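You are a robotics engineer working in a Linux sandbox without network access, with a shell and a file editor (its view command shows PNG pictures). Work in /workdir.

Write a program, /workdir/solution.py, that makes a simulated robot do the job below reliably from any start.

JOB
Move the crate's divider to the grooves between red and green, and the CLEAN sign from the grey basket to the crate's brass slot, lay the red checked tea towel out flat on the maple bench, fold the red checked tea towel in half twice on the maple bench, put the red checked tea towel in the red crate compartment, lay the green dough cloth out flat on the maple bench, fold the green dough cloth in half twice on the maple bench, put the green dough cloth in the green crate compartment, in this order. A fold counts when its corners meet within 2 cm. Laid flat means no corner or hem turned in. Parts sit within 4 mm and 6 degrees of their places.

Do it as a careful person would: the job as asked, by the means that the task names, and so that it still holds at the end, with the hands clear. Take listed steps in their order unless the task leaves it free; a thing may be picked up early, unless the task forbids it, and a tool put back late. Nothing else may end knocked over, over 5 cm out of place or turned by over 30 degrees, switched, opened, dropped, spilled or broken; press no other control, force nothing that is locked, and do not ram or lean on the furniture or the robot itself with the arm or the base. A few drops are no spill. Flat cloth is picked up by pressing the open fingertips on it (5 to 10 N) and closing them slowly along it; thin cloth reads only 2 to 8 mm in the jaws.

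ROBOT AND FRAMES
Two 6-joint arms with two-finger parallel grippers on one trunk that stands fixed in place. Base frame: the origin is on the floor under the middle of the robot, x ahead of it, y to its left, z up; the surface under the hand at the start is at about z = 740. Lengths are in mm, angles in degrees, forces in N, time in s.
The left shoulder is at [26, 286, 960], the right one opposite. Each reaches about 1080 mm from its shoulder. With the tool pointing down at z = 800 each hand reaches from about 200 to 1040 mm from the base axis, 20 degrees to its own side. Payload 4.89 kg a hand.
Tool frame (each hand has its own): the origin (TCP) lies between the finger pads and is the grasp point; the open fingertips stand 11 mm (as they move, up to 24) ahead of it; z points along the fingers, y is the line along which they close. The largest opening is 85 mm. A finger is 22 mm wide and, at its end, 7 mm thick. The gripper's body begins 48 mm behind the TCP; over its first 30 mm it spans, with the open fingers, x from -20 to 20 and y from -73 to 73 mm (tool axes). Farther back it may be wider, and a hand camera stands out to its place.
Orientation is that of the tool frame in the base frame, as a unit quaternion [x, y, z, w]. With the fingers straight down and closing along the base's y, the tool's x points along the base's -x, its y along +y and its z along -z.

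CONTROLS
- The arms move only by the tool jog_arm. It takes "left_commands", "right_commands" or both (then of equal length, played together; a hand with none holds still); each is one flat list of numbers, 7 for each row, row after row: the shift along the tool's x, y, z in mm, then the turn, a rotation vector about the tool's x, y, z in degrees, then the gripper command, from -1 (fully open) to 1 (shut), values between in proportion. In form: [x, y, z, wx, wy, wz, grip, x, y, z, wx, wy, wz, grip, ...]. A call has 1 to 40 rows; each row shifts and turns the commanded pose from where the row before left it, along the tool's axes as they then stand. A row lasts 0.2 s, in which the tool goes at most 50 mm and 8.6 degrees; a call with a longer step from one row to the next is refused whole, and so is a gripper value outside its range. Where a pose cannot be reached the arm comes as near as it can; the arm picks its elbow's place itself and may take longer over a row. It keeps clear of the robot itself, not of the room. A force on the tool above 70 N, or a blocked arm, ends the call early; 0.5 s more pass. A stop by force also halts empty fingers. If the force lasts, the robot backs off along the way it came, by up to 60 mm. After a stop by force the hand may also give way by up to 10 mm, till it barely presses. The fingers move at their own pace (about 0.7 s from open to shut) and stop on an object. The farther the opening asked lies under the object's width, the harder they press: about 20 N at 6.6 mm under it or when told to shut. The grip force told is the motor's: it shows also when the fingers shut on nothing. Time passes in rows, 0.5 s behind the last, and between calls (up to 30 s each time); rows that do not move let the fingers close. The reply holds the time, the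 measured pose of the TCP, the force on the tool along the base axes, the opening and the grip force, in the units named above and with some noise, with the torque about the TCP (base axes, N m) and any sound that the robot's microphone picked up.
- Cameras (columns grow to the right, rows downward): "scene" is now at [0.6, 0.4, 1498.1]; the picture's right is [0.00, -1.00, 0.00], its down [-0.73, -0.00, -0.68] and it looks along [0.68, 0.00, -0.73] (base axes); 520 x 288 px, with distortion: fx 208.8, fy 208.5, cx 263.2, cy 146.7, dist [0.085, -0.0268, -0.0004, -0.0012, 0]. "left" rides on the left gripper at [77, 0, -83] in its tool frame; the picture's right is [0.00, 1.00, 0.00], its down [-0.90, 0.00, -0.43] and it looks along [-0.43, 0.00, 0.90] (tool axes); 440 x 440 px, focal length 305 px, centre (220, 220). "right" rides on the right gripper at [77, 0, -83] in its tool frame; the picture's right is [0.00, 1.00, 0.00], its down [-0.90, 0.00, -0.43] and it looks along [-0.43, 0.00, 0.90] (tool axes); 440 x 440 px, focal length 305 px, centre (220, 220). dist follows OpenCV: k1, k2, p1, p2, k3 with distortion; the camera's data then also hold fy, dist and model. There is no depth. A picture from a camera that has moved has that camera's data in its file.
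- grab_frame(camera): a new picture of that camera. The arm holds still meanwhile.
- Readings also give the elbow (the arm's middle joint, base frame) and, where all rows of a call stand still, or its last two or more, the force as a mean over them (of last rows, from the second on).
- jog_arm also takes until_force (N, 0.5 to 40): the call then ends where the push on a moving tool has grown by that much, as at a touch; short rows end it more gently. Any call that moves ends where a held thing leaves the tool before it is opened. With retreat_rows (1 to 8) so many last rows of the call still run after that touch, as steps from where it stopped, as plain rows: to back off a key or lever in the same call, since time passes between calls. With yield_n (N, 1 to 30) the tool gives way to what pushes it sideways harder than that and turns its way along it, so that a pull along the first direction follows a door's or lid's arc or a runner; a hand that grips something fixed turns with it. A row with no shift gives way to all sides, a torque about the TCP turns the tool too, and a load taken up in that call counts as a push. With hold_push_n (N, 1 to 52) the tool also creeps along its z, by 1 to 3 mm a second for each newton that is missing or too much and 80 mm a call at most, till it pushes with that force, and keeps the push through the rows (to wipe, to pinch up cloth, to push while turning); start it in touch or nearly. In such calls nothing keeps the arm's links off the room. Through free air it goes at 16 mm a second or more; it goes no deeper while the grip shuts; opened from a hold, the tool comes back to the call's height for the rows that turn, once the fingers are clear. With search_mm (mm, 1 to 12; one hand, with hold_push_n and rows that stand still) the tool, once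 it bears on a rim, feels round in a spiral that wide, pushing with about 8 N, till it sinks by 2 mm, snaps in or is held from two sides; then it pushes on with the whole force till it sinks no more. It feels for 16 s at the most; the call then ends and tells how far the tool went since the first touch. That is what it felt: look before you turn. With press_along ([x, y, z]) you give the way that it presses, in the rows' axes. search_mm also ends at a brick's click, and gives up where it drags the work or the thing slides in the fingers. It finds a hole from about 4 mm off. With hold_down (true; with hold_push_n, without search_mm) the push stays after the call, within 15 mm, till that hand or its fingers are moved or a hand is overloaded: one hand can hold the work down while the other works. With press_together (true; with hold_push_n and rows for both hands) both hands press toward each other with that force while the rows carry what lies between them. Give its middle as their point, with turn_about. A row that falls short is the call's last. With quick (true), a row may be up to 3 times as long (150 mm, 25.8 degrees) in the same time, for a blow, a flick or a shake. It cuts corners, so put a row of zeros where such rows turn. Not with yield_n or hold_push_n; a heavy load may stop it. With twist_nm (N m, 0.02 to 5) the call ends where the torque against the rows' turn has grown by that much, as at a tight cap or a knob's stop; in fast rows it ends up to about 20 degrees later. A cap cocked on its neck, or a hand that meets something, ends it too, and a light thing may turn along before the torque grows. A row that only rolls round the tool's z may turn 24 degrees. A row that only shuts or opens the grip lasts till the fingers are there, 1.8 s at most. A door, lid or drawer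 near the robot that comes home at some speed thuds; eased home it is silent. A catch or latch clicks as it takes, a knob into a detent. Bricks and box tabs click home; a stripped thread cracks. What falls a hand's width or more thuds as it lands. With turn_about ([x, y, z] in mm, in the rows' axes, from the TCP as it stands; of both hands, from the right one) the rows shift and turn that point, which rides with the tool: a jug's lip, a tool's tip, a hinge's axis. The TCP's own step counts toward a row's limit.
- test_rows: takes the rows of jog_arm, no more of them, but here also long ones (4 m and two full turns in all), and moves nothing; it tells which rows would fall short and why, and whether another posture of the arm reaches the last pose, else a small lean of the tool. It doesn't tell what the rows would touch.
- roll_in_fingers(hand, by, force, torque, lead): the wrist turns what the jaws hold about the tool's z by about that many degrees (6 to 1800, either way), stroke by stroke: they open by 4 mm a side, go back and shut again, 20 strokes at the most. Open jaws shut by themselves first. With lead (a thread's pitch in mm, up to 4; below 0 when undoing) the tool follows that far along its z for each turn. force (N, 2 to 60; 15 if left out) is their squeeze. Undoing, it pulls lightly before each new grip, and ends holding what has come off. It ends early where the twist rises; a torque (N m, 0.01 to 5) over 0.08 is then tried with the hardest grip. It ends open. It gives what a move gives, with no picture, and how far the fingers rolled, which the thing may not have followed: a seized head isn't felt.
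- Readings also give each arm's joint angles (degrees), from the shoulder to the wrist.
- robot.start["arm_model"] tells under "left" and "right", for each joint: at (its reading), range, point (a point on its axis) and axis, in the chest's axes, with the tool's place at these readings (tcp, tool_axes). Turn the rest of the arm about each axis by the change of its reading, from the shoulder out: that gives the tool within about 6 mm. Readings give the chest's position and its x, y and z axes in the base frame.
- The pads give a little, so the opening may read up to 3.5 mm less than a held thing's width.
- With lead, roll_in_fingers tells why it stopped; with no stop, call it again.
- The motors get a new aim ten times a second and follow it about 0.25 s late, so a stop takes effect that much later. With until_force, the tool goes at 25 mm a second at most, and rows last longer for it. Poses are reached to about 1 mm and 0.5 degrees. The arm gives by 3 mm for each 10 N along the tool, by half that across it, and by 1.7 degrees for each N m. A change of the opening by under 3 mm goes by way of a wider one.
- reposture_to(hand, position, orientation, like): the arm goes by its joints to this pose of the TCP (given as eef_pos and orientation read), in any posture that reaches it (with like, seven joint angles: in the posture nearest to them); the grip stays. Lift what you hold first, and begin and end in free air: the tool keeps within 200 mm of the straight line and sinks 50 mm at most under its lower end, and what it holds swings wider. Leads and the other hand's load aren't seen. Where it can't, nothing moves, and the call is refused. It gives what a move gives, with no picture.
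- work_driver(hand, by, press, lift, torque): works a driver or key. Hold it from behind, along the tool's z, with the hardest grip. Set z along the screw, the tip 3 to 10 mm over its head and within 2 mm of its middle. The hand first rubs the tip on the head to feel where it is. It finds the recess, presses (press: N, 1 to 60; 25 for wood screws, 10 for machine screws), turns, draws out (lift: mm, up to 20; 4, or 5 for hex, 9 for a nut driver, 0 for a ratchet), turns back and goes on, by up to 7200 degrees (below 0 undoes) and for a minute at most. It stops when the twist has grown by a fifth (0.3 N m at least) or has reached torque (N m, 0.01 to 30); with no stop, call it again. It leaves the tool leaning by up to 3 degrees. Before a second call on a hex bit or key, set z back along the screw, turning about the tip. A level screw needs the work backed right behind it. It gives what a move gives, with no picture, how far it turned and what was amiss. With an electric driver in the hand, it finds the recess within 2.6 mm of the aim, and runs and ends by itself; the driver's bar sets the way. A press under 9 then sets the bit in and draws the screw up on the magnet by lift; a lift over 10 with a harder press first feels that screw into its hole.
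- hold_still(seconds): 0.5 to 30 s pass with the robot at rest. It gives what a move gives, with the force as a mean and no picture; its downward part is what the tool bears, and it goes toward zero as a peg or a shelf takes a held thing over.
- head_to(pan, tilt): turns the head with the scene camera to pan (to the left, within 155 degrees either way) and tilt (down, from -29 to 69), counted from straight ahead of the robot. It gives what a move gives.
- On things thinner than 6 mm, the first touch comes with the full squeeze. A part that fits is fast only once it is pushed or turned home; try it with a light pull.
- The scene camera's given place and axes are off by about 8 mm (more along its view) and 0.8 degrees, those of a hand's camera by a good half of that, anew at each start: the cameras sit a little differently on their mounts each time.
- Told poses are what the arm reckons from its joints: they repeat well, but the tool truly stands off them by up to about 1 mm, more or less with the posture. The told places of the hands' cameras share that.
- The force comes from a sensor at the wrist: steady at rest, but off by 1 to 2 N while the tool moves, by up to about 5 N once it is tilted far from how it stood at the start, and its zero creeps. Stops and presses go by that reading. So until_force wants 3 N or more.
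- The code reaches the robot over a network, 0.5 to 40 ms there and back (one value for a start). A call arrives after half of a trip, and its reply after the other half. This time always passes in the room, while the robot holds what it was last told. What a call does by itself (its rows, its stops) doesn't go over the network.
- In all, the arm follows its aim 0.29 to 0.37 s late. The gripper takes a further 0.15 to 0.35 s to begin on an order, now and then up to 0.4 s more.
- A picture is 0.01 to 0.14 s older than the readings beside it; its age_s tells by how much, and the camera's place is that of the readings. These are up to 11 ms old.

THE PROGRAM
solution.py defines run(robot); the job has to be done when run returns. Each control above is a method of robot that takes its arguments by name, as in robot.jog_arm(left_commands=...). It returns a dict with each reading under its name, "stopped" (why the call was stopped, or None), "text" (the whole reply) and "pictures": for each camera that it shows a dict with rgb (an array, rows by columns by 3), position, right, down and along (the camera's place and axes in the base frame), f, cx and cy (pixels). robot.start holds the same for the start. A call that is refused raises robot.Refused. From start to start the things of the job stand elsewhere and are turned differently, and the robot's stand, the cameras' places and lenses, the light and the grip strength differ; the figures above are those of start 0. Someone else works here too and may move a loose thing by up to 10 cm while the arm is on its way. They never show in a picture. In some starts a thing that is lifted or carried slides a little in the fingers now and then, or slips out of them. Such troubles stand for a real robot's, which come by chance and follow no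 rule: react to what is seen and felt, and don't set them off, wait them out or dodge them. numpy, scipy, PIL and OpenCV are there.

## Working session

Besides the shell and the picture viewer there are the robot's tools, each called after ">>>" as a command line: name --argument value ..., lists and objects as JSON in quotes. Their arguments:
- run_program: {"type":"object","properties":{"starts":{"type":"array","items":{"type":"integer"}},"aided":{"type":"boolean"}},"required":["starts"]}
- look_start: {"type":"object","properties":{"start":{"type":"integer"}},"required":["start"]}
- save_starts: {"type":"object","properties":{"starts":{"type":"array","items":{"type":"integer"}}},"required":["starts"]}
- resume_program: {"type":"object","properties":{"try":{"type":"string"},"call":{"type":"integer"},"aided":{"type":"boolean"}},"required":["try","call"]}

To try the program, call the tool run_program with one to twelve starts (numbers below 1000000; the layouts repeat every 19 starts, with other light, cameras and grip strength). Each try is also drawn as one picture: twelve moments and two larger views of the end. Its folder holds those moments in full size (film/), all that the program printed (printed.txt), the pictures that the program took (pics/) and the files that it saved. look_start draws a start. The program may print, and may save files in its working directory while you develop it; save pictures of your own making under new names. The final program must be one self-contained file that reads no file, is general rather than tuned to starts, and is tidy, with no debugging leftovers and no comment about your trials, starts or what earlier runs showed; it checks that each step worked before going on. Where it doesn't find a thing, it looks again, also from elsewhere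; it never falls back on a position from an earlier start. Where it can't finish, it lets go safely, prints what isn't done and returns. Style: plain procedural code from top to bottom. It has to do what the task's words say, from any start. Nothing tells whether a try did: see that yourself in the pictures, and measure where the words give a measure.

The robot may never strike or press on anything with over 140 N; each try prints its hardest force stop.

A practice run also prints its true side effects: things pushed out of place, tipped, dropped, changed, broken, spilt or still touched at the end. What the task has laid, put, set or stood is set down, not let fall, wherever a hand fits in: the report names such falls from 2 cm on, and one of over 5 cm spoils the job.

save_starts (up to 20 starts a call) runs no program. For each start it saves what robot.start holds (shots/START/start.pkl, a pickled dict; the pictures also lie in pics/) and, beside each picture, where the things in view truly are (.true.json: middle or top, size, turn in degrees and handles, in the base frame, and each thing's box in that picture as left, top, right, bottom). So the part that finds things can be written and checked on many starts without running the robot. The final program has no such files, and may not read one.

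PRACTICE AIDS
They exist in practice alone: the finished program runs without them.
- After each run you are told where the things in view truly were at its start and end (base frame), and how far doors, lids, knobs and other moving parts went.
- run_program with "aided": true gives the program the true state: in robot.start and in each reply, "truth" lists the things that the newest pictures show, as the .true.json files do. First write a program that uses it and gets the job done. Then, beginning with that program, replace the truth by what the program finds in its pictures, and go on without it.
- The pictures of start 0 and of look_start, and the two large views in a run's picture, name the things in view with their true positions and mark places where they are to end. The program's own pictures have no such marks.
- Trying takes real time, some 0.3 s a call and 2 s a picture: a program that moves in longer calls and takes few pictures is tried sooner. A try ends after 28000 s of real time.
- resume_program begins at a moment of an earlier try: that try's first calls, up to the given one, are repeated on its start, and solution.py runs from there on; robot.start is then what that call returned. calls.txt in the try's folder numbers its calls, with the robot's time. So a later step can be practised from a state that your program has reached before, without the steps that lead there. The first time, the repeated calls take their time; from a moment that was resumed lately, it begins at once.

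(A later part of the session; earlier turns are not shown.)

```bash
cd /workdir && cat src/e_see.py src/f_cloth.py src/g_flat.py
```

```text
# ---------------------------------------------------------------- seeing the cloths

TOWEL = {"name": "tea towel", "size": (420.0, 298.0), "side": RED, "curl": 16,
         "dye": REDNESS, "depth": 0.16, "border": 14, "unlike_wood": np.array([0.2, -1.2, 1])}
DOUGH_CLOTH = {"name": "dough cloth", "size": (280.0, 280.0), "side": GREEN, "curl": 24,
               "dye": np.array([-1.5, 2, -0.5]), "depth": 0.07, "border": 0, "unlike_wood": np.array([-1, 0.4, 0.6])}
CELL = 1.5


def grown(mask, mm):
    return ndimage.distance_transform_edt(~mask) * CELL <= mm


def shrunk(mask, mm):
    return ndimage.distance_transform_edt(mask) * CELL > mm


def largest(mask):
    labels, count = ndimage.label(mask)
    return labels == 1 + np.bincount(labels.ravel())[1:].argmax() if count else mask


def dyed_like(rgb, cloth):
    return ndimage.binary_opening(hue(rgb, cloth["dye"]) > cloth["depth"], iterations=2)


def behind(picture, table, name):
    """Which points of a table the crate or the basket hides from the camera."""
    half = {"crate": (212, CRATE_SIDE + 12), "basket": BASKET_HALF + (12, 5)}[name]
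    eye = picture["position"]
    parts = np.linspace(0, (BASKET_RIM - BENCH) / (eye[2] - BENCH), 3)
    return np.any([within(local(state[name], (table + (eye - table) * part)[..., :2]), half) for part in parts], axis=0)


def outline_in(picture, cloth, middle):
    """Outline of a cloth that lies on the bench or juts over its near edge, counterclockwise, or None."""
    table = grid(middle, 420, BENCH + 4, CELL)
    rgb = cv2.GaussianBlur(sample(picture, table), (0, 0), 0.8)
    depth = table[..., 0] - state["bench"][0]
    free = ~behind(picture, table, "crate") & ~behind(picture, table, "basket") & (rgb.max(axis=-1) > 30) & (depth > -70)
    dyed = dyed_like(rgb, cloth) & free
    if dyed.sum() * CELL ** 2 < 1500:
        return None
    core = largest(shrunk(grown(dyed, 24), 24))
    near = grown(core, 28)
    ring = grown(core, 55) & ~near & free & (depth > 5)
    value = hue(rgb, cloth["unlike_wood"])
    ring &= value < np.percentile(value[ring], 92)
    wood = cv2.GaussianBlur(value * ring, (0, 0), 25) / (cv2.GaussianBlur(ring.astype(np.float32), (0, 0), 25) + 1e-6)
    on_bench = value > (wood + np.percentile(value[core], 30)) / 2
    on_floor = rgb[..., 1] > 0.7 * np.percentile(rgb[..., 1][core], 50)
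    mask = (on_bench | (depth < -6)) & (on_floor | (depth > 8)) & near & free | dyed
    mask = largest(ndimage.binary_opening(ndimage.binary_fill_holes(mask), iterations=2))
    cells = cv2.findContours(mask.astype(np.uint8), cv2.RETR_EXTERNAL, cv2.CHAIN_APPROX_NONE)[0][0][:, 0]
    return table[cells[:, 1], cells[:, 0], :2]


def see(cloth, distance):
    """Outline of a cloth on the bench, from a view that shows all of it; None if it is not there."""
    middle = state["cloth"]
    for swing in (0, 0, 25, -25):
        travel({"left": (at((560, state["work"][1] + 360), 1020), tool(-45)),
                "right": viewpoint("right", at(middle + (distance / 8.5, 0), BENCH), distance, swing - bearing("right", middle))},
               OPEN, rest=2)
        picture = photo("right")
        outline = outline_in(picture, cloth, middle)
        middle = state["work"] if outline is None else (outline.min(axis=0) + outline.max(axis=0)) / 2
        if outline is not None:
            pixels = project(picture, np.column_stack([outline, np.full(len(outline), BENCH)]))
            if (within(pixels - (220, 131), (214, 128)) | within(pixels - (220, 300), (92, 100))).all():
                break
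        distance = min(distance + 90, 600)
    state["cloth"] = middle
    return outline


def area(outline):
    return cv2.contourArea(outline.astype(np.float32))


def corner_toward(outline, diagonal):
    """The outline's outermost corner toward a heading, as though it were square."""
    tip = outline[(outline @ way(diagonal)).argmax()]
    around = outline[np.linalg.norm(outline - tip, axis=1) < 14]
    return sum(side * (around @ side).max() for side in (way(diagonal - 45), way(diagonal + 45)))


def corners_of(outline):
    """The outline's four outermost corners: near right, far right, far left, near left."""
    angle = (cv2.minAreaRect(outline.astype(np.float32))[2] + 45) % 90 - 45
    return np.array([corner_toward(outline, angle + diagonal) for diagonal in (-135, -45, 45, 135)])


def corner_near(picture, cloth, guess, diagonal):
    """A corner of the cloth that points toward a heading, from a close view; the guess where it does not show."""
    table = grid(guess, 36, BENCH + 3, 0.5)
    rgb = cv2.GaussianBlur(sample(picture, table), (0, 0), 1.5)
    value, lit = hue(rgb, cloth["unlike_wood"]), rgb.max(axis=-1) > 0.45 * np.median(rgb.max(axis=-1))
    wood, dye = np.percentile(value[lit], (25, 94))
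    mask = largest(ndimage.binary_opening((value > (wood + dye) / 2) & lit, iterations=3))
    corner = corner_toward(table[mask][:, :2], diagonal) if dye - wood > 0.04 and mask.any() else guess
    return corner if gap(corner, guess) < 32 else guess


def sides_of(corners):
    """Lengths of the right, far, left and near side."""
    return np.linalg.norm(np.roll(corners, -1, axis=0) - corners, axis=1)


def angle_at(outline, corner, radius=16):
    """The outline's angle near a corner, in degrees."""
    tip = outline[np.linalg.norm(outline - corner, axis=1).argmin()]
    around = outline[np.linalg.norm(outline - tip, axis=1) < radius]
    return 2 * np.degrees(np.arcsin(np.linalg.norm(around[:, None] - around, axis=2).max() / (2 * radius)))


def lies_flat(outline, cloth, lays):
    """Whether the outline has the cloth's whole area, whole sides and square corners. Each lay rounds these a little."""
    corners, (length, width) = corners_of(outline), cloth["size"]
    return (area(outline) > (length - 11) * (width - 11)
            and (sides_of(corners) > np.array([width, length] * 2) - cloth["curl"] - lays).all()
            and all(angle_at(outline, corner) < 120 + 4 * lays for corner in corners))


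# ---------------------------------------------------------------- handling the cloths
# Grips are {hand: (place of the fingertips, orientation)}.

def tips_ahead(width):
    return np.interp(width, [0, 30, 50, 70, 85], [TIPS, 23.7, 21, 16.3, 10.7])


def reaching(hand, tips, orientation, toward):
    """The orientation, leant toward a heading as far as the arm needs to bring its fingertips to a point."""
    for lean in range(0, 46, 3):
        facing = leaning(lean, toward) @ orientation
        if spare(hand, tips - facing[:, 2] * TIPS, facing) > 0:
            return facing
    return orientation


def pair(first, second):
    """Grips of both hands on two points, with the jaws closing across the line between them."""
    splay = np.clip((170 - gap(first, second)) / 5.5, 0, 15)
    flips = [(0, 0), (0, 180), (180, 0)] if gap(first, second) > 235 else [(0, 0)]
    options = []
    for points, flip in itertools.product(((first, second), (second, first)), flips):
        yaws = wrap(heading(points[1] - points[0]) + np.array([0, 180]) + flip)
        grips = {hand: (point, tool(yaw, splay)) for hand, point, yaw in zip(HANDS, points, yaws)}
        ease = min(spare(hand, at(point, 800), facing) for hand, (point, facing) in grips.items())
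        options.append((min(ease, 0) * 10 + (points[0] - points[1]) @ (-0.3, 1) - np.abs(yaws).sum() / 10 - 9 * any(flip), grips))
    return max(options, key=lambda option: option[0])[1]


def middle_of(grips):
    return np.mean([point for point, _ in grips.values()], axis=0)


def moved(grips, middle, spin=0.0, widen=0.0):
    """The grips about another middle, turned and drawn apart."""
    twist, old = turn(UP * spin), middle_of(grips)
    return {hand: (middle + twist[:2, :2] @ (point - old + unit(point - old) * widen / 2), twist @ facing)
            for hand, (point, facing) in grips.items()}


def between(first, second, part):
    return {hand: (point + (second[hand][0] - point) * part, facing @ turn(turn_between(facing, second[hand][1]) * part))
            for hand, (point, facing) in first.items()}


def over(grips, lay, ahead, height, lean=0.0, width=None):
    """Waypoint with the fingertips some way ahead of the grips along a heading, at a height over the bench."""
    step = {}
    for hand, (point, facing) in grips.items():
        tips = at(point + way(lay) * ahead, BENCH + height)
        facing = reaching(hand, tips, leaning(lean, lay) @ facing, bearing(hand, tips))
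        step[hand] = (tips - facing[:, 2] * TIPS, facing, width)
    return step


def follow(steps, speed, **options):
    """Lead hands through waypoints, also where cloth leaves a hand or an arm falls short. Tells what else stopped them."""
    for _ in range(4):
        stop = move({hand: [step[hand] for step in steps] for hand in steps[0]}, speed, **options)
        if not slipped(stop) and stop != "out of reach":
            return stop
        nearest = np.argmin([sum(gap(pose(hand)[0], step[hand][0]) for hand in step) for step in steps])
        steps = steps[min(nearest + (stop == "out of reach"), len(steps) - 1):]
    return None


def holds(grips):
    return all(0.8 < opening(hand) < 16 and state["reply"][hand + "_gripper_force"] > 5 for hand in grips)


def settle_on(grips, width, surface=BENCH):
    """Bring open fingertips down to just over a cloth."""
    travel({hand: (at(point, surface + 8) - facing[:, 2] * tips_ahead(width), facing)
            for hand, (point, facing) in grips.items()}, width)


def press(hand, push):
    """Let the fingertips sink until they bear on the cloth."""
    for _ in range(6):
        move({hand: []}, rest=6, hold_push_n=push)
        if force(hand)[2] > 0.6 * push:
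            return


def gather(hands, width, push, pace, drags=None):
    """Press the fingertips on a cloth, move them along it to an opening by `pace` mm a row, and drag them on."""
    starts, wait, pulls = {hand: state["width"][hand] for hand in hands}, 6, 8 if drags else 0
    for _ in range(5):
        count = max(1, round(abs(max(starts.values()) - width) / pace))
        rows = {hand: [[0.15 * (-1) ** index, 0, 0, 0, 0, 0, grip_value(w)] for index, w in
                       enumerate([start] * wait + [*np.linspace(start, width, count + 1)[1:]] + [width] * 3)]
                + [[*(at(drags[hand], 0) @ pose(hand)[1] / pulls), 0, 0, 0, grip_value(width)] for _ in range(pulls)]
                for hand, start in starts.items()}
        if not play(rows, hold_push_n=push):
            break
        starts, wait = {hand: opening(hand) for hand in hands}, 0
    state["width"].update({hand: width for hand in hands})


def pinch(grips, width, surface=BENCH, push=7):
    """Pinch up a ridge with each hand and lift it a little. Where a hand has none, all let go. Tells whether they hold."""
    settle_on(grips, width, surface)
    gather(grips, 0, push, 6)
    return lifts(grips, surface - BENCH)


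def lifts(grips, base=0.0):
    """Lift pinched cloth a little, and set it back unless every hand keeps it. Tells whether they do."""
    if holds(grips):
        move({hand: [step] for hand, step in over(grips, 0, 0, base + 60).items()}, 120, rest=1)
    if holds(grips):
        return True
    follow([over(grips, 0, 0, base + 15), over(grips, 0, 0, base + 15, 0, 40)], 120)
    return False


# ---------------------------------------------------------------- laying a cloth out flat

def measure_edge():
    """Look closely at the bench's near edge."""
    for distance in (260, 320, 380):
        middle = (state["bench"][0] + 5, state["work"][1])
        near = near_edge_in(look("right", at(middle, BENCH), distance, -bearing("right", middle)), middle)
        if near is not None:
            state["bench"][0] = near
            return
    raise RuntimeError("the bench's edge cannot be seen")


def basket_grips(picture, cloth):
    """Grips on the two corners of a cloth that lie toward the basket's middle, or None."""
    basket = state["basket"]
    spots = grid((0, 0), 200, 0, CELL)[..., :2]
    rgb = sample(picture, np.dstack([world(basket, spots), np.full(spots.shape[:2], FLOOR + 12)]))
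    own, other = (dyed_like(rgb, each) & within(spots, BASKET_HALF - 8)
                  for each in (cloth, TOWEL if cloth is DOUGH_CLOTH else DOUGH_CLOTH))
    if own.sum() * CELL ** 2 < 1500:
        return None
    body = shrunk(grown(own, 30), 30 - cloth["border"])
    fit_for = (cv2.blur(body.astype(np.float32), (13, 33)) > 0.85) & within(spots, BASKET_HALF - (57, 27))
    if other.sum() * CELL ** 2 > 1500:
        fit_for &= ~grown(other, 45)
    if not fit_for.any():
        return None
    inward = -np.sign(spots[own][:, 0].mean())
    points = [world(basket, spots[fit_for][(spots[fit_for] @ (0.5 * inward, side)).argmax()]) for side in (-1, 1)]
    grips = {hand: (point, reaching(hand, at(point, BASKET_RIM), tool(yaw), yaw))
             for hand, point, yaw in zip(HANDS, points, (basket[2] + 90, basket[2] - 90))}
    return grips if points[0][1] - points[1][1] > 140 else {"left": grips["left"]}


def edge_grips(outline, cloth, lay):
    """Grips just inside the two corners of the outline's best edge, and the heading in which that edge faces."""
    corners, options = corners_of(outline), []
    for first, second in zip(corners, np.roll(corners, -1, axis=0)):
        along = unit(second - first)
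        facing = heading(along) - 90
        points = [on_cloth(outline, corner + side * 18 * along + 30 * across(along), across(along))
                  for corner, side in ((first, 1), (second, -1))]
        if gap(*points) > (120 if abs(along[1]) > 0.75 else 240):
            blunt = sum(abs(angle_at(outline, corner, 30) - 95) for corner in (first, second))
            score = 40 * way(facing) @ way(lay) - blunt - 0.5 * abs(gap(first, second) - cloth["size"][0])
            options.append((score, pair(*points), facing))
    return max(options, key=lambda option: option[0])[1:] if options else corner_grip(outline)


def corner_grip(outline):
    """Grip of one hand on the outline's outermost corner, and the heading in which that corner points."""
    corners, middle = corners_of(outline), outline.mean(axis=0)
    tip = corners[(np.linalg.norm(corners - middle, axis=1) + corners @ (0.05, -0.05)).argmax()]
    inward = unit(middle - tip)
    return {"right": (on_cloth(outline, tip + 35 * inward, inward), tool(heading(inward) % 180 - 90))}, heading(-inward)


def on_cloth(outline, point, closing):
    """The place nearest to a point at which both open fingertips stand on the cloth."""
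    spots = grid(point, 60, 0, 4)[..., :2].reshape(-1, 2)
    for spot in spots[np.argsort(np.linalg.norm(spots - point, axis=1))]:
        if all(cv2.pointPolygonTest(outline.astype(np.float32), tuple(spot + side * 13 * closing), True) > 9 for side in (1, -1)):
            return spot
    return point


def lay_out(grips, cloth, facing):
    """Lift a cloth by an edge, draw that edge taut, drag the cloth down on the bench and smooth the edge out."""
    length, drop = np.array(cloth["size"]) - 30
    line = grips["left"][0] - grips["right"][0] if len(grips) == 2 else way(facing % 180 + 90) * length
    spin = (180 - heading(line)) % 180 - 90
    lay = 180 * (abs(wrap(facing + spin)) > 90)
    goal = moved(grips, state["work"], spin)
    follow([over(grips, lay, 0, 0.45 * drop + 50),
            over(moved(grips, 0.6 * middle_of(grips) + 0.4 * state["work"], spin / 2), lay, 0, drop + 60),
            over(goal, lay, -100, drop + 50)], 180, rest=3)
    slack = length - np.linalg.norm(line)
    if slack > 20 and holds(grips):
        step = over(moved(goal, state["work"], 0, slack), lay, -100, drop + 50)
        move({hand: [step[hand]] for hand in grips}, speed=15, until_force=3.5)
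        span = gap(*(pose(hand)[0] + pose(hand)[1][:, 2] * TIPS for hand in HANDS))
        goal = moved(goal, state["work"], 0, span - np.linalg.norm(line) - 10)
    end = drop / 2 - 75
    follow([over(goal, lay, *step) for step in ((end - drop, drop + 30), (end - drop + 10, drop - 14), (end - 30, 44, -9),
                                                (end + 3, 24, -9), (end, 7, -9))], 150)
    if holds(grips):
        gather(goal, 60, 5, 9, {hand: way(lay) * 80 + unit(point - middle_of(goal)) * 12 for hand, (point, _) in goal.items()})
    else:
        set_jaws({hand: 60 for hand in grips}, rest=0)
    state["cloth"] = state["work"]
    return lay


def fetch(cloth):
    """Take a cloth from the basket to the bench."""
    for _ in range(4):
        travel({"right": parked("right")})
        grips = basket_grips(find("basket"), cloth)
        if grips is None or pinch(grips, 42, FLOOR + 3):
            break
    if grips is not None:
        lay_out(grips, cloth, 180)


def lay_flat(cloth):
    """Lay a cloth out by one edge after the other until it lies flat. Gives its corners."""
    lay, shares = 180, [0.5]
    for lays in range(12):
        outline = see(cloth, 500)
        if outline is None:
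            fetch(cloth)
        elif lies_flat(outline, cloth, min(lays, 5)):
            return corners_of(outline)
        else:
            shares.append(area(outline) / np.prod(cloth["size"]))
            doubled = shares[-1] < 0.7 and abs(shares[-1] - shares[-2]) < 0.05
            grips, facing = corner_grip(outline) if doubled else edge_grips(outline, cloth, lay + 180)
            lay = lay_out(grips, cloth, facing) if pinch(grips, 46) else facing
            if doubled:
                shares.append(0)
    raise RuntimeError(f"the {cloth['name']} does not lie flat")
```

```bash
cd /workdir && cat src/h_fold.py src/i_main.py; cat mk.sh; cat exp/dbg.py exp/c4.py exp/e29.py exp/e30.py; cat dg.sh
```

```text
# ---------------------------------------------------------------- folding

JUT = 24.0
INSET = 42.0
SPRING = np.array([4.0, 3.0])


def is_folded(corners, cloth, folds):
    """Whether corners have the sides that the cloth has after one or two exact folds."""
    if corners is None:
        return False
    excess = sides_of(corners) - np.array(cloth["size"][::-1] * 2) / ((folds, 2) * 2)
    return bool((np.abs(excess) < 25).all())


def corners_seen(cloth):
    outline = see(cloth, 415)
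    return None if outline is None else corners_of(outline)


def fold_once(cloth, corners):
    """Pinch up the flat cloth's middle line, let the halves hang side by side and drag them down together."""
    near, far = (corners[0] + corners[3]) / 2, (corners[1] + corners[2]) / 2
    along = unit(far - near)
    skew = turn(UP * np.clip(0.9 * (corners[1] - corners[2]) @ along - 8, -10, 10))
    grips = {hand: (point, skew @ facing) for hand, (point, facing) in pair(near + along * 14, far - along * 14).items()}
    if not pinch(grips, 40):
        return None
    drop = cloth["size"][0] / 2
    goal, start = moved(grips, state["work"] + (0, 105), -heading(along)), -drop - 85
    follow([over(grips, 90, 0, 0.6 * drop), over(goal, 90, start + drop / 2, drop + 10), over(goal, 90, start, drop + 5)],
           150, rest=2)
    follow([over(goal, 90, start + ahead, z) for ahead, z in
            ((25, drop - 30), (70, drop - 80), (80, drop - 45), (drop + 20, 30), (drop + 40, 14), (drop + 85, 12))], 130)
    set_jaws({hand: 45 for hand in grips}, rest=0)
    state["cloth"] = state["work"]
    return corners_seen(cloth)


def jut_out(cloth, corners, side):
    """Slide a folded cloth under the fingertips until one of its sides juts over the near edge. Gives its corners.

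    The jutting hem droops into shade, so its place is reckoned from the far corners."""
    near, lengths = state["bench"][0], sides_of(corners)[[side - 3, side - 1]]
    for tolerance in (7, 9, 12):
        first, second, middle = corners[side], corners[side - 3], corners.mean(axis=0)
        along = unit(second - first)
        depth = 21 + max(JUT, near - min(first[0], second[0]))
        spot = (first + second) / 2 + across(along) * depth
        grips, spin = {"right": (spot, tool(heading(along) + 90))}, wrap(-90 - heading(along))
        state["cloth"] = (near - JUT + depth, state["work"][1]) - turn(UP * spin)[:2, :2] @ (spot - middle)
        settle_on(grips, OPEN, BENCH + 6)
        press("right", 7)
        path = []
        for part in np.linspace(0, 1, 13)[1:]:
            twist = turn(UP * spin * part)
            place = middle + (state["cloth"] - middle) * part + twist[:2, :2] @ (spot - middle)
            path.append((at(place, pose("right")[0][2]), twist @ grips["right"][1], None))
        move({"right": path}, speed=100, hold_push_n=7)
        corners, side = corners_seen(cloth), 3
        if corners is None:
            break
        corners[[0, 3], 0] = corners[[1, 2], 0] - lengths
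        if (np.abs(near - JUT - corners[[0, 3], 0]) < tolerance).all():
            return corners
    return None


def scoop_lean():
    """How far the fingers may lean away from the robot at the bench's edge, with the wrist clear of the trunk."""
    return np.interp(state["bench"][0], (250, 295), (24, 35))


def clamp(grips):
    """Bring the lower finger up under all layers that jut over the edge and shut on them. Tells whether they are held."""
    lean = scoop_lean()

    def lower_tip(ahead, height, width):
        tips = (ahead, height) + way(lean) * width / 2 + way(lean - 90) * (TIPS - tips_ahead(width))
        return over(grips, 0, *tips, lean, width)

    travel({hand: step[:2] for hand, step in lower_tip(-38, 12, 80).items()}, 80)
    follow([lower_tip(*step) for step in (
        (-35, -12, 80), (-23, -23, 80), (-11, -27, 80), (-8, -20, 72), (-7, -13, 64), (-7, -7, 56), (-6, -2, 48),
        (-5, 2, 40), (-4, 4, 32), (-3, 5, 24), (-2, 6, 16), (-1, 6.5, 8), (0, 7, 0))], 80, rest=1)
    if holds(grips):
        return True
    follow([lower_tip(*step) for step in ((-8, 0, 24), (-14, -6, 48), (-26, -12, 80), (-38, -10, 80), (-38, 30, 80))], 50)
    return False


def lay_down(grips, lay, height, lean, widths):
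    """Open leaning fingers by stages and draw them off the clamped hem, so that it tips over flat."""
    back = way(90 - lean)
    follow([over(grips, lay, *(back * (2 * index + 1) + (0, height)), -lean, width)
            for index, width in enumerate(np.repeat(widths, 4))]
           + [over(grips, lay, lean * 0.8, height + 22, -lean), over(grips, lay, lean * 1.2, height + 80, -lean)], 70)


def turn_over(cloth, corners, grips):
    """Turn the clamped near corners over onto the far ones, and look where these lie before setting down."""
    ends = {"right": (0, 1, -45), "left": (3, 2, 45)}
    targets = {hand: corners[far] for hand, (_, far, _) in ends.items()}

    def aim():
        right, left = (targets[hand] + (grips[hand][0] - corners[near]) * (-1, 1) - SPRING
                       for hand, (near, _, _) in ends.items())
        span = gap(grips["right"][0], grips["left"][0])
        return {"right": (right, grips["right"][1]), "left": (right + unit(left - right) * span, grips["left"][1])}

    def arch(twelfths):
        height = 0.375 * gap(middle_of(grips), middle_of(aim()))
        follow([over(between(grips, aim(), (1 - np.cos(np.pi * part)) / 2), 0, 0, 7 + 4 * part + height * np.sin(np.pi * part),
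                     scoop_lean() * (1 - part) - 45 * part) for part in np.array(twelfths) / 12], 100, rest=2)

    arch(range(1, 11))
    for hand, (_, _, diagonal) in ends.items():
        targets[hand] = corner_near(photo(hand), cloth, targets[hand], diagonal)
    arch((11, 12))
    lay_down(aim(), 0, 11, 45, (16, 32))
    state["cloth"] = middle_of(aim()) - (45, 0)


def fold_again(cloth, corners):
    """Take the halved cloth by its near end and fold it away from the robot."""
    near = state["bench"][0]
    for _ in range(3):
        corners = jut_out(cloth, corners, 3)
        if not is_folded(corners, cloth, 1):
            break
        grips = pair(np.array([near, corners[0][1] + 16]), np.array([near, corners[3][1] - 15]))
        if clamp(grips):
            turn_over(cloth, corners, grips)
            return corners_seen(cloth)
    return None


# ---------------------------------------------------------------- stowing

def carry(cloth, grips, aside):
    """Lift the clamped packet, draw it over the crate's wall and lay it down in its compartment."""
    crate, side, length = state["crate"], cloth["side"], cloth["size"][0] / 2
    lay, drop, end = (crate[2] + 90) % 180 - 180, length - JUT, length / 2 - JUT - 7
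    goal = moved(grips, world(crate, (side * (CRATE_ENDS[side] + 3) / 2, 0)) + way(lay + 90) * aside, lay + 180)
    hanging, beside = moved(grips, middle_of(grips) + (0.85 * drop, 0)), moved(goal, middle_of(goal) - way(lay) * 170)
    follow([over(grips, 0, ahead * drop, z * drop, lean) for ahead, z, lean in ((0.1, 0.3, 28), (0.35, 0.68, 15), (0.7, 0.95, 5))]
           + [over(between(hanging, beside, part), 0, 0, drop + 35) for part in (0, 0.5, 1)], 120, rest=3)
    follow([over(goal, lay, *step) for step in ((-100, drop + 25, -5), (end - 0.55 * drop, 0.75 * drop + 15, -12),
                                                (end - 30, 50, -20), (end - 8, 24, -20), (end, 17, -20))], 100, rest=1)
    lay_down(moved(goal, middle_of(goal) + way(lay) * end), lay, 17, 20, (16,))


def stow(cloth, corners):
    """Turn the packet's open side over the bench's edge, clamp it near its corners and carry it to the crate."""
    for side in (0, 3, 3):
        corners = jut_out(cloth, corners, side)
        if corners is None:
            return False
        find("crate")
        grips = {"right": (np.array([state["bench"][0], corners[0][1] + INSET]), tool(-90))}
        if clamp(grips):
            carry(cloth, grips, gap(corners[0], corners[3]) / 2 - INSET)
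            state["filled"].append(cloth["side"])
            look("right", at(state["crate"], 765), 400)
            return True
    return False


# ---------------------------------------------------------------- the job

def put_away(cloth):
    """Lay a cloth out flat, fold it twice and stow it; begin anew where a step comes out badly."""
    travel({"right": parked("right")}, OPEN)
    slide("basket", state["aside"]["basket"])
    fetch(cloth)
    for _ in range(3):
        corners = fold_once(cloth, lay_flat(cloth))
        if is_folded(corners, cloth, 1):
            corners = fold_again(cloth, corners)
            if is_folded(corners, cloth, 2) and stow(cloth, corners):
                return
    raise RuntimeError(f"the {cloth['name']} does not come out folded")


def put_back():
    for name in THINGS:
        travel({hand: parked(hand) for hand in HANDS}, OPEN)
        find(name)
        slide(name, state["homes"][name])


def let_go():
    """Set down whatever the hands hold, open them and take them away."""
    for hand in HANDS:
        if state["width"][hand] == 0 and opening(hand) > 0.8:
            lower(hand, FLOOR + TIPS, 5)
            set_jaws({hand: 30}, rest=0)
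    travel({hand: parked(hand) for hand in HANDS}, OPEN)


def run(robot):
    wake(robot)
    steps = [("moving the divider", (survey, plan_room, move_divider)),
             ("moving the CLEAN sign", (move_sign,)),
             ("folding and stowing the tea towel", (measure_edge, lambda: put_away(TOWEL))),
             ("folding and stowing the dough cloth", (lambda: put_away(DOUGH_CLOTH),)),
             ("sliding the crate and the basket back", (put_back,))]
    try:
        while steps:
            for action in steps[0][1]:
                action()
            steps.pop(0)
    except (RuntimeError, robot.Refused) as trouble:
        print(f"Stopped, since {trouble}. Not done: {', '.join(name for name, _ in steps)}.")
    let_go()
#!/bin/bash
cd /workdir; cat src/*.py exp/dbg.py exp/c4.py exp/$1.py > solution.py; python3 -m pyflakes solution.py 2>/dev/null | grep undefined; python3 -c "import ast;ast.parse(open('solution.py').read())"

# ---- development aids
import time, pickle, os, sys
ARM_MODEL={'left': {'at': [14.47, 18.26, 0.0, 79.54, 97.82, 89.97, 14.44], 'range': [[-170.0, 170.0], [-95.0, 112.0], [0.0, 0.0], [2.0, 164.0], [-66.0, 273.0], [-170.0, 170.0], [-175.0, 175.0]], 'point': [[60.0, 420.0, 0.0], [25.5, 286.4, 0.0], [25.5, 286.4, 0.0], [187.2, 380.0, 403.6], [563.2, 282.9, 350.4], [531.5, 160.0, 350.4], [628.4, 134.9, 250.5]], 'axis': [[0.0, 0.0, -1.0], [0.2498, 0.9683, 0.0], [0.0, 0.0, 0.0], [0.2498, 0.9683, 0.0], [-0.2498, -0.9683, 0.0], [0.9683, -0.2498, 0.0005], [-0.0003, 0.0007, 1.0]], 'slides': [False, False, False, False, False, False, False], 'tcp': [628.4, 134.8, 108.4], 'tool_axes': [[-1.0, 0.0005, -0.0003], [0.0005, 1.0, -0.0007], [0.0003, -0.0007, -1.0]]}, 'right': {'at': [-4.58, -6.0, 0.0, 110.67, 104.7, 89.98, -4.6], 'range': [[-170.0, 170.0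], [-95.0, 112.0], [0.0, 0.0], [2.0, 164.0], [-66.0, 273.0], [-170.0, 170.0], [-175.0, 175.0]], 'point': [[60.0, -420.0, 0.0], [71.0, -282.4, 0.0], [71.0, -282.4, 0.0], [16.3, -409.5, 422.7], [394.3, -439.8, 323.4], [404.4, -313.2, 323.4], [504.1, -321.1, 223.4]], 'axis': [[0.0, 0.0, 1.0], [0.0798, 0.9968, 0.0], [0.0, 0.0, 0.0], [0.0798, 0.9968, 0.0], [-0.0798, -0.9968, 0.0], [-0.9968, 0.0798, -0.0004], [0.0004, 0.0002, -1.0]], 'slides': [False, False, False, False, False, False, False], 'tcp': [504.2, -321.1, 81.4], 'tool_axes': [[-1.0, -0.0004, -0.0004], [-0.0004, 1.0, 0.0002], [0.0004, 0.0002, -1.0]]}}
D={'n':0,'calls':0,'truth':{},'t0':time.time(),'verbose':True}
np.set_printoptions(precision=1,suppress=True,linewidth=200)
class Spy:
    def __init__(s,r):
        s.r=r; s.start=dict(r.start); s.Refused=r.Refused
        s.start.setdefault('arm_model',ARM_MODEL); s.keep(s.start)
        if 'left_eef_pos' not in s.start: s.start.update({k:v for k,v in s.hold_still(seconds=0.5).items() if k!='pictures'})
    def keep(s,o):
        for t in o.get('truth') or []: D['truth'][t['name']]=t
    def __getattr__(s,n):
        def f(**k):
            t0=time.time(); o=getattr(s.r,n)(**k); s.keep(o); D['calls']+=1
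            if n=='grab_frame':
                c=k['camera']; p=dict(o['pictures'][c]); p['truth']=o.get('truth'); p['cam']=c
                p['poses']={h:pose(h) for h in HANDS}; p['open']={h:opening(h) for h in HANDS}
                p['state']={a:b for a,b in state.items() if a not in('robot','reply')}
                p['who']=[sys._getframe(i).f_code.co_name for i in (1,2,3)]
                pickle.dump(p,open('p%03d_%s.pkl'%(D['calls'],c),'wb'))
                if D['verbose']: print('  #%d pic %s'%(D['calls'],c))
            elif n=='jog_arm' and (D['verbose'] or o['stopped'] or any('reach' in a for a in o)):
                hs=[h for h in HANDS if h+'_commands' in k]
                extra={a:b for a,b in o.items() if not a.startswith(('left_','right_','chest','head','left joints','right joints')) and a not in('text','truth','pictures','clock','stopped')}
                print('  #%d jog %dr %.0fs t=%.0f'%(D['calls'],len(k[hs[0]+'_commands'])//7,time.time()-t0,o['clock']),*['%s %s F%s o%s g%s'%(h[0],o[h+'_eef_pos'],o[h+'_wrist_force'],o[h+'_opening'],o[h+'_gripper_force']) for h in hs],(o['stopped'] or '')[:70],[a[:50] for a in extra if not a.startswith('stopped')] or '')
            return o
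        return f
def dwake(robot):
    robot=Spy(robot); wake(robot)
    for h in HANDS: state['width'][h]=0.0 if robot.start[h+'_gripper_force']>3 else min(85,robot.start[h+'_opening'])
    return robot
def T(n):
    return [v for k,v in D['truth'].items() if n in k][0]
def snap(c): return state['robot'].grab_frame(camera=c)['pictures'][c]
def tell(n):
    if D['truth']: print('  TRUTH',{k:v for k,v in T(n).items() if k not in('box','corners')})
def variant():
    return int(np.argmin([gap(p,state['robot'].start['left_eef_pos']) for p in [[628.4, 134.8, 1068.5], [600.3, 233.2, 1030.5], [543.5, 136.8, 1027.5], [630.9, 188.4, 1074.5], [628.2, 204.2, 1002.9], [554.3, 215.7, 988.9], [530.4, 179.8, 995.0], [544.7, 133.7, 1014.6], [544.3, 133.6, 1072.3], [628.3, 208.9, 1020.6], [627.1, 226.9, 1059.6], [540.0, 151.4, 1050.5]]]))
import builtins, json
def print(*a,**k):
    with open('log.txt','a') as f: builtins.print(*a,file=f)
def rec(**k):
    with open('rec.jsonl','a') as f: f.write(json.dumps(k,default=lambda x:np.asarray(x).tolist())+'\n')
def TP(n):
    t=T(n); q=np.array([*t['centre'][:2],t['yaw']-90.]); return at(world(q,({'l':6.5,'b':-6.2}.get(n[0],0),0)),q[2])
def df(a,b): return np.array([*local(b,a[:2]),wrap(a[2]-b[2])])
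def spy(*names):
    def short(x):
        if isinstance(x,dict): return 'pic' if 'rgb' in x else '{'+' '.join('%s:%s'%(k,short(v)) for k,v in x.items())[:260]+'}'
        if isinstance(x,np.ndarray): return ' '.join(str(x).split()) if x.size<=8 else 'arr'
        if isinstance(x,(list,tuple)): return '('+' '.join(short(v) for v in x[:6])+')'
        if callable(x): return ''
        return '%.2f'%x if isinstance(x,(float,np.floating)) else str(x)
    def wrapf(n,f):
        def g(*a,**k):
            r=f(*a,**k); print('> %s #%d t=%.0f'%(n,D['calls'],state['reply']['clock']),short(a)[:110],'->',short(r)); return r
        return g
    for n in names: globals()[n]=wrapf(n,globals()[n])
import traceback
def guarded(f):
    def run(robot):
        try: f(robot)
        except Exception: print('## CRASH',traceback.format_exc()[-900:])
    return run
K={'inset':45}
def C(cloth): return np.array(T(cloth['name'])['own_corners'])
def spread(cloth):
    c=C(cloth); return round(max(gap(a,b) for a in c for b in c))
def seed(): return int(abs(sum(state['robot'].start['left_eef_pos'])*10))
def v3(v): return '(%d,%d,%d)'%tuple(np.round(v))
def head(tag,cloth): return '== %s %s #%d t=%.0f'%(tag,cloth['name'][:3],D['calls'],state['reply']['clock'])
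def order(cloth):
    c=C(cloth); i=np.argsort(c[:,0]); n=sorted(i[:2],key=lambda k:c[k,1]); f=sorted(i[2:],key=lambda k:c[k,1])
    state['order']=[int(k) for k in (f[0],f[1],n[1],n[0])]
def layers(cloth):
    c=C(cloth)[state['order']]; return 'far%s near%s tb%s'%(v3(c[1]-c[0]),v3(c[2]-c[3]),v3((c[3]+c[2]-c[0]-c[1])/2))
def tr(tag,cloth,cam='right'):
    snap(cam); print('==   ',tag,'#%d'%D['calls'],*[v3(c-(0,0,740)) for c in C(cloth)[state['order']]],'S',spread(cloth),[opening(h) for h in HANDS])
def sd(r): return r is not None and ' '.join('%d'%x for x in sides_of(r))
def watch():
    def after(name,g):
        f=globals()[name]
        def w(*a,**k):
            r=f(*a,**k)
            try:
                if D['truth']: g(r,*a)
                elif name not in('see','lifts'): print('== %s #%d t=%.0f'%(name,D['calls'],state['reply']['clock']),sd(r) if isinstance(r,np.ndarray) else r)
            except Exception as e: print('## watch',name,repr(e))
            return r
        globals()[name]=w
    def seen(o,cloth,dist):
        if dist==500 and o is not None: D.setdefault('lays',[]).append('%d/%d%s'%(T(cloth['name'])['lies_open']*100,T(cloth['name'])['top_z']-740,D.pop('op',''))); order(cloth)
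    after('see',seen)
    after('lifts',lambda r,g,*a:D.update(op=D.get('op','')+('' if r else 'x')))
    after('lay_flat',lambda r,c:print(head('flat',c),*D.pop('lays')))
    after('fold_once',lambda r,c,q:print(head('F1',c),sd(r),layers(c).split(' tb')[0]))
    after('jut_out',lambda r,c,q,s:print('  J',D['calls'],r.round().tolist(),layers(c),spread(c)))
    after('clamp',lambda r,g:print('  CL' if r else '== CLAMP FAILED',D['calls'],[opening(h) for h in g]))
    after('fold_again',lambda r,c,q:print(head('F2',c),sd(r),layers(c),'S',spread(c)))
    after('stow',lambda r,c,q:print(head('ST',c),layers(c),'S',spread(c),'top',T(c['name'])['top_z']))
    for n in ('move_divider','move_sign','measure_edge','put_back'): after(n,lambda r,n=n:print('  --',n,D['calls'],state['reply']['clock'],state['bench']))
def note(cloth,t,q):
    if D['truth']: c=C(cloth)[state['order']]; print('  AIM',D['calls'],t['right']-q[1],t['left']-q[2],'true-seen',c[:2,:2].mean(0)-t['right'])
def trace_all(cloth):
    f=follow
    def g(steps,speed,**k):
        n=K.get('every',99)
        for i in range(0,len(steps),n):
            f(steps[i:i+n],speed,**k); snap('right'); p,R=pose('right'); c=(C(cloth)[state['order']]-p-R[:,2]*24)@R
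            print('   ',sys._getframe(1).f_code.co_name,D['calls'],layers(cloth),'| tool',*[v3(x) for x in c if abs(x[2])<70 and abs(x[1])<70],opening('right'))
    globals()['follow']=g
real_run=run
@guarded
def run(robot):
    robot=dwake(robot); D['verbose']=False; watch(); spy('ease_divider_in','feel_sign_in','height_of','take')
    f=follow
    def g(steps,speed,**k):
        r=f(steps,speed,**k); w=sys._getframe(1).f_code.co_name
        if w=='carry' and speed==120: snap('right'); snap('scene'); print('  hang',opening('right'))
        if w=='clamp': snap('right')
        return r
    globals()['follow']=g
    real_run(robot)
@guarded
def run(robot):
    robot=dwake(robot); D['verbose']=False
    rng=np.random.default_rng(seed()); D['it']='divider'
    def log(*names):
        for n in names:
            def g(*a,n=n,f=globals()[n]):
                r=f(*a)
                if n!='find_plate': snap('right')
                t=T(D['it'])
                print('== %s #%d'%(n,D['calls']),(r[0] is not None and r[0].round().tolist(),r[1]) if n=='find_plate' else r,'o',opening('right'),v3(t['centre']),t.get('yaw'),t.get('tilt'))
                if n=='find_plate' and r[0] is None:
                    D['miss']=D.get('miss',0)+1
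                    if D['miss']>2: D['miss']=0; raise RuntimeError('lost')
                return r
            globals()[n]=g
    log('ease_divider_in','feel_sign_in','is_seated','take_by_edges','find_plate','raise_plate','draw_clear','take_sign')
    survey(); plan_room()
    drops=[['flatred','flatgreen','stand','wall'][seed()%4]]
    h=hover
    def hv(u,flip,z):
        if drops and D['it']=='divider':
            kind=drops.pop(0); k=state['crate']; print('== DROP',kind)
            u0,lean={'flatred':(-90,rng.choice([-25,25])),'flatgreen':(80,rng.choice([-25,25])),'stand':(rng.choice([-120,-40,25]),0),'wall':(-135,25)}[kind]
            travel({'right':(at(world(k,(u0,0)),830),leaning(lean,k[2])@tool(k[2]+flip+rng.choice([-12,12])))})
            set_jaws({'right':50})
        h(u,flip,z)
    globals()['hover']=hv
    try: move_divider()
    except RuntimeError as e: print('## ',e); return
    D['it']='sign'; D['miss']=0
    drops+=['bench',['crate','basket','slot','stand'][seed()//4%4]]
    c=carry_sign; fs=feel_sign_in
    def g():
        if not drops: globals()['feel_sign_in']=fs; return c()
        kind=drops.pop(0); print('== DROP',kind)
        if kind=='stand': globals()['feel_sign_in']=lambda:False; return c()
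        rise('right',880); b,k=state['basket'],state['crate']
        a,e=world(b,(POCKET+5,150)),world(k,(SLOT+10,0))+(0,160)
        p={'bench':a+(e-a)*rng.random(),'crate':world(k,(SLOT-rng.uniform(55,70),rng.uniform(-80,80))),'basket':world(b,(POCKET-rng.uniform(25,50),rng.uniform(0,40))),'slot':world(k,(SLOT+5,rng.uniform(-70,70)))}[kind]
        travel({'right':(at(p,885),leaning(20*(kind=='crate'),k[2])@tool(rng.uniform(-90,90) if kind=='bench' else 90+rng.uniform(-5,5)))})
        move({'right':[(at(p+(0,-1),885),None,30),(at(p+(0,-(60 if kind=='bench' else 5)),885),None,30)]},100)
        return False
    globals()['carry_sign']=g
    try: move_sign(); print('== DONE')
    except RuntimeError as e: print('## ',e)
#!/bin/bash
for d in $(ls -d /workdir/runs/$(printf %03d $1)_* | sort -V); do echo "#### ${d##*start} reach $(grep -c 'reach\|blocked' $d/log.txt)"; grep -h "^==\|^##\|^Stopped\|Error\|o0.0 .*left the tool${2:+\\|$2}" $d/log.txt | sed -E 's/ F\[[^]]*\]//g; s/ g[0-9.]+//g; s/stopped in //; s/the held thing left the tool.*/LEFT/; s/ t=[0-9]+//; s/^== //' | cut -c1-120; done
```

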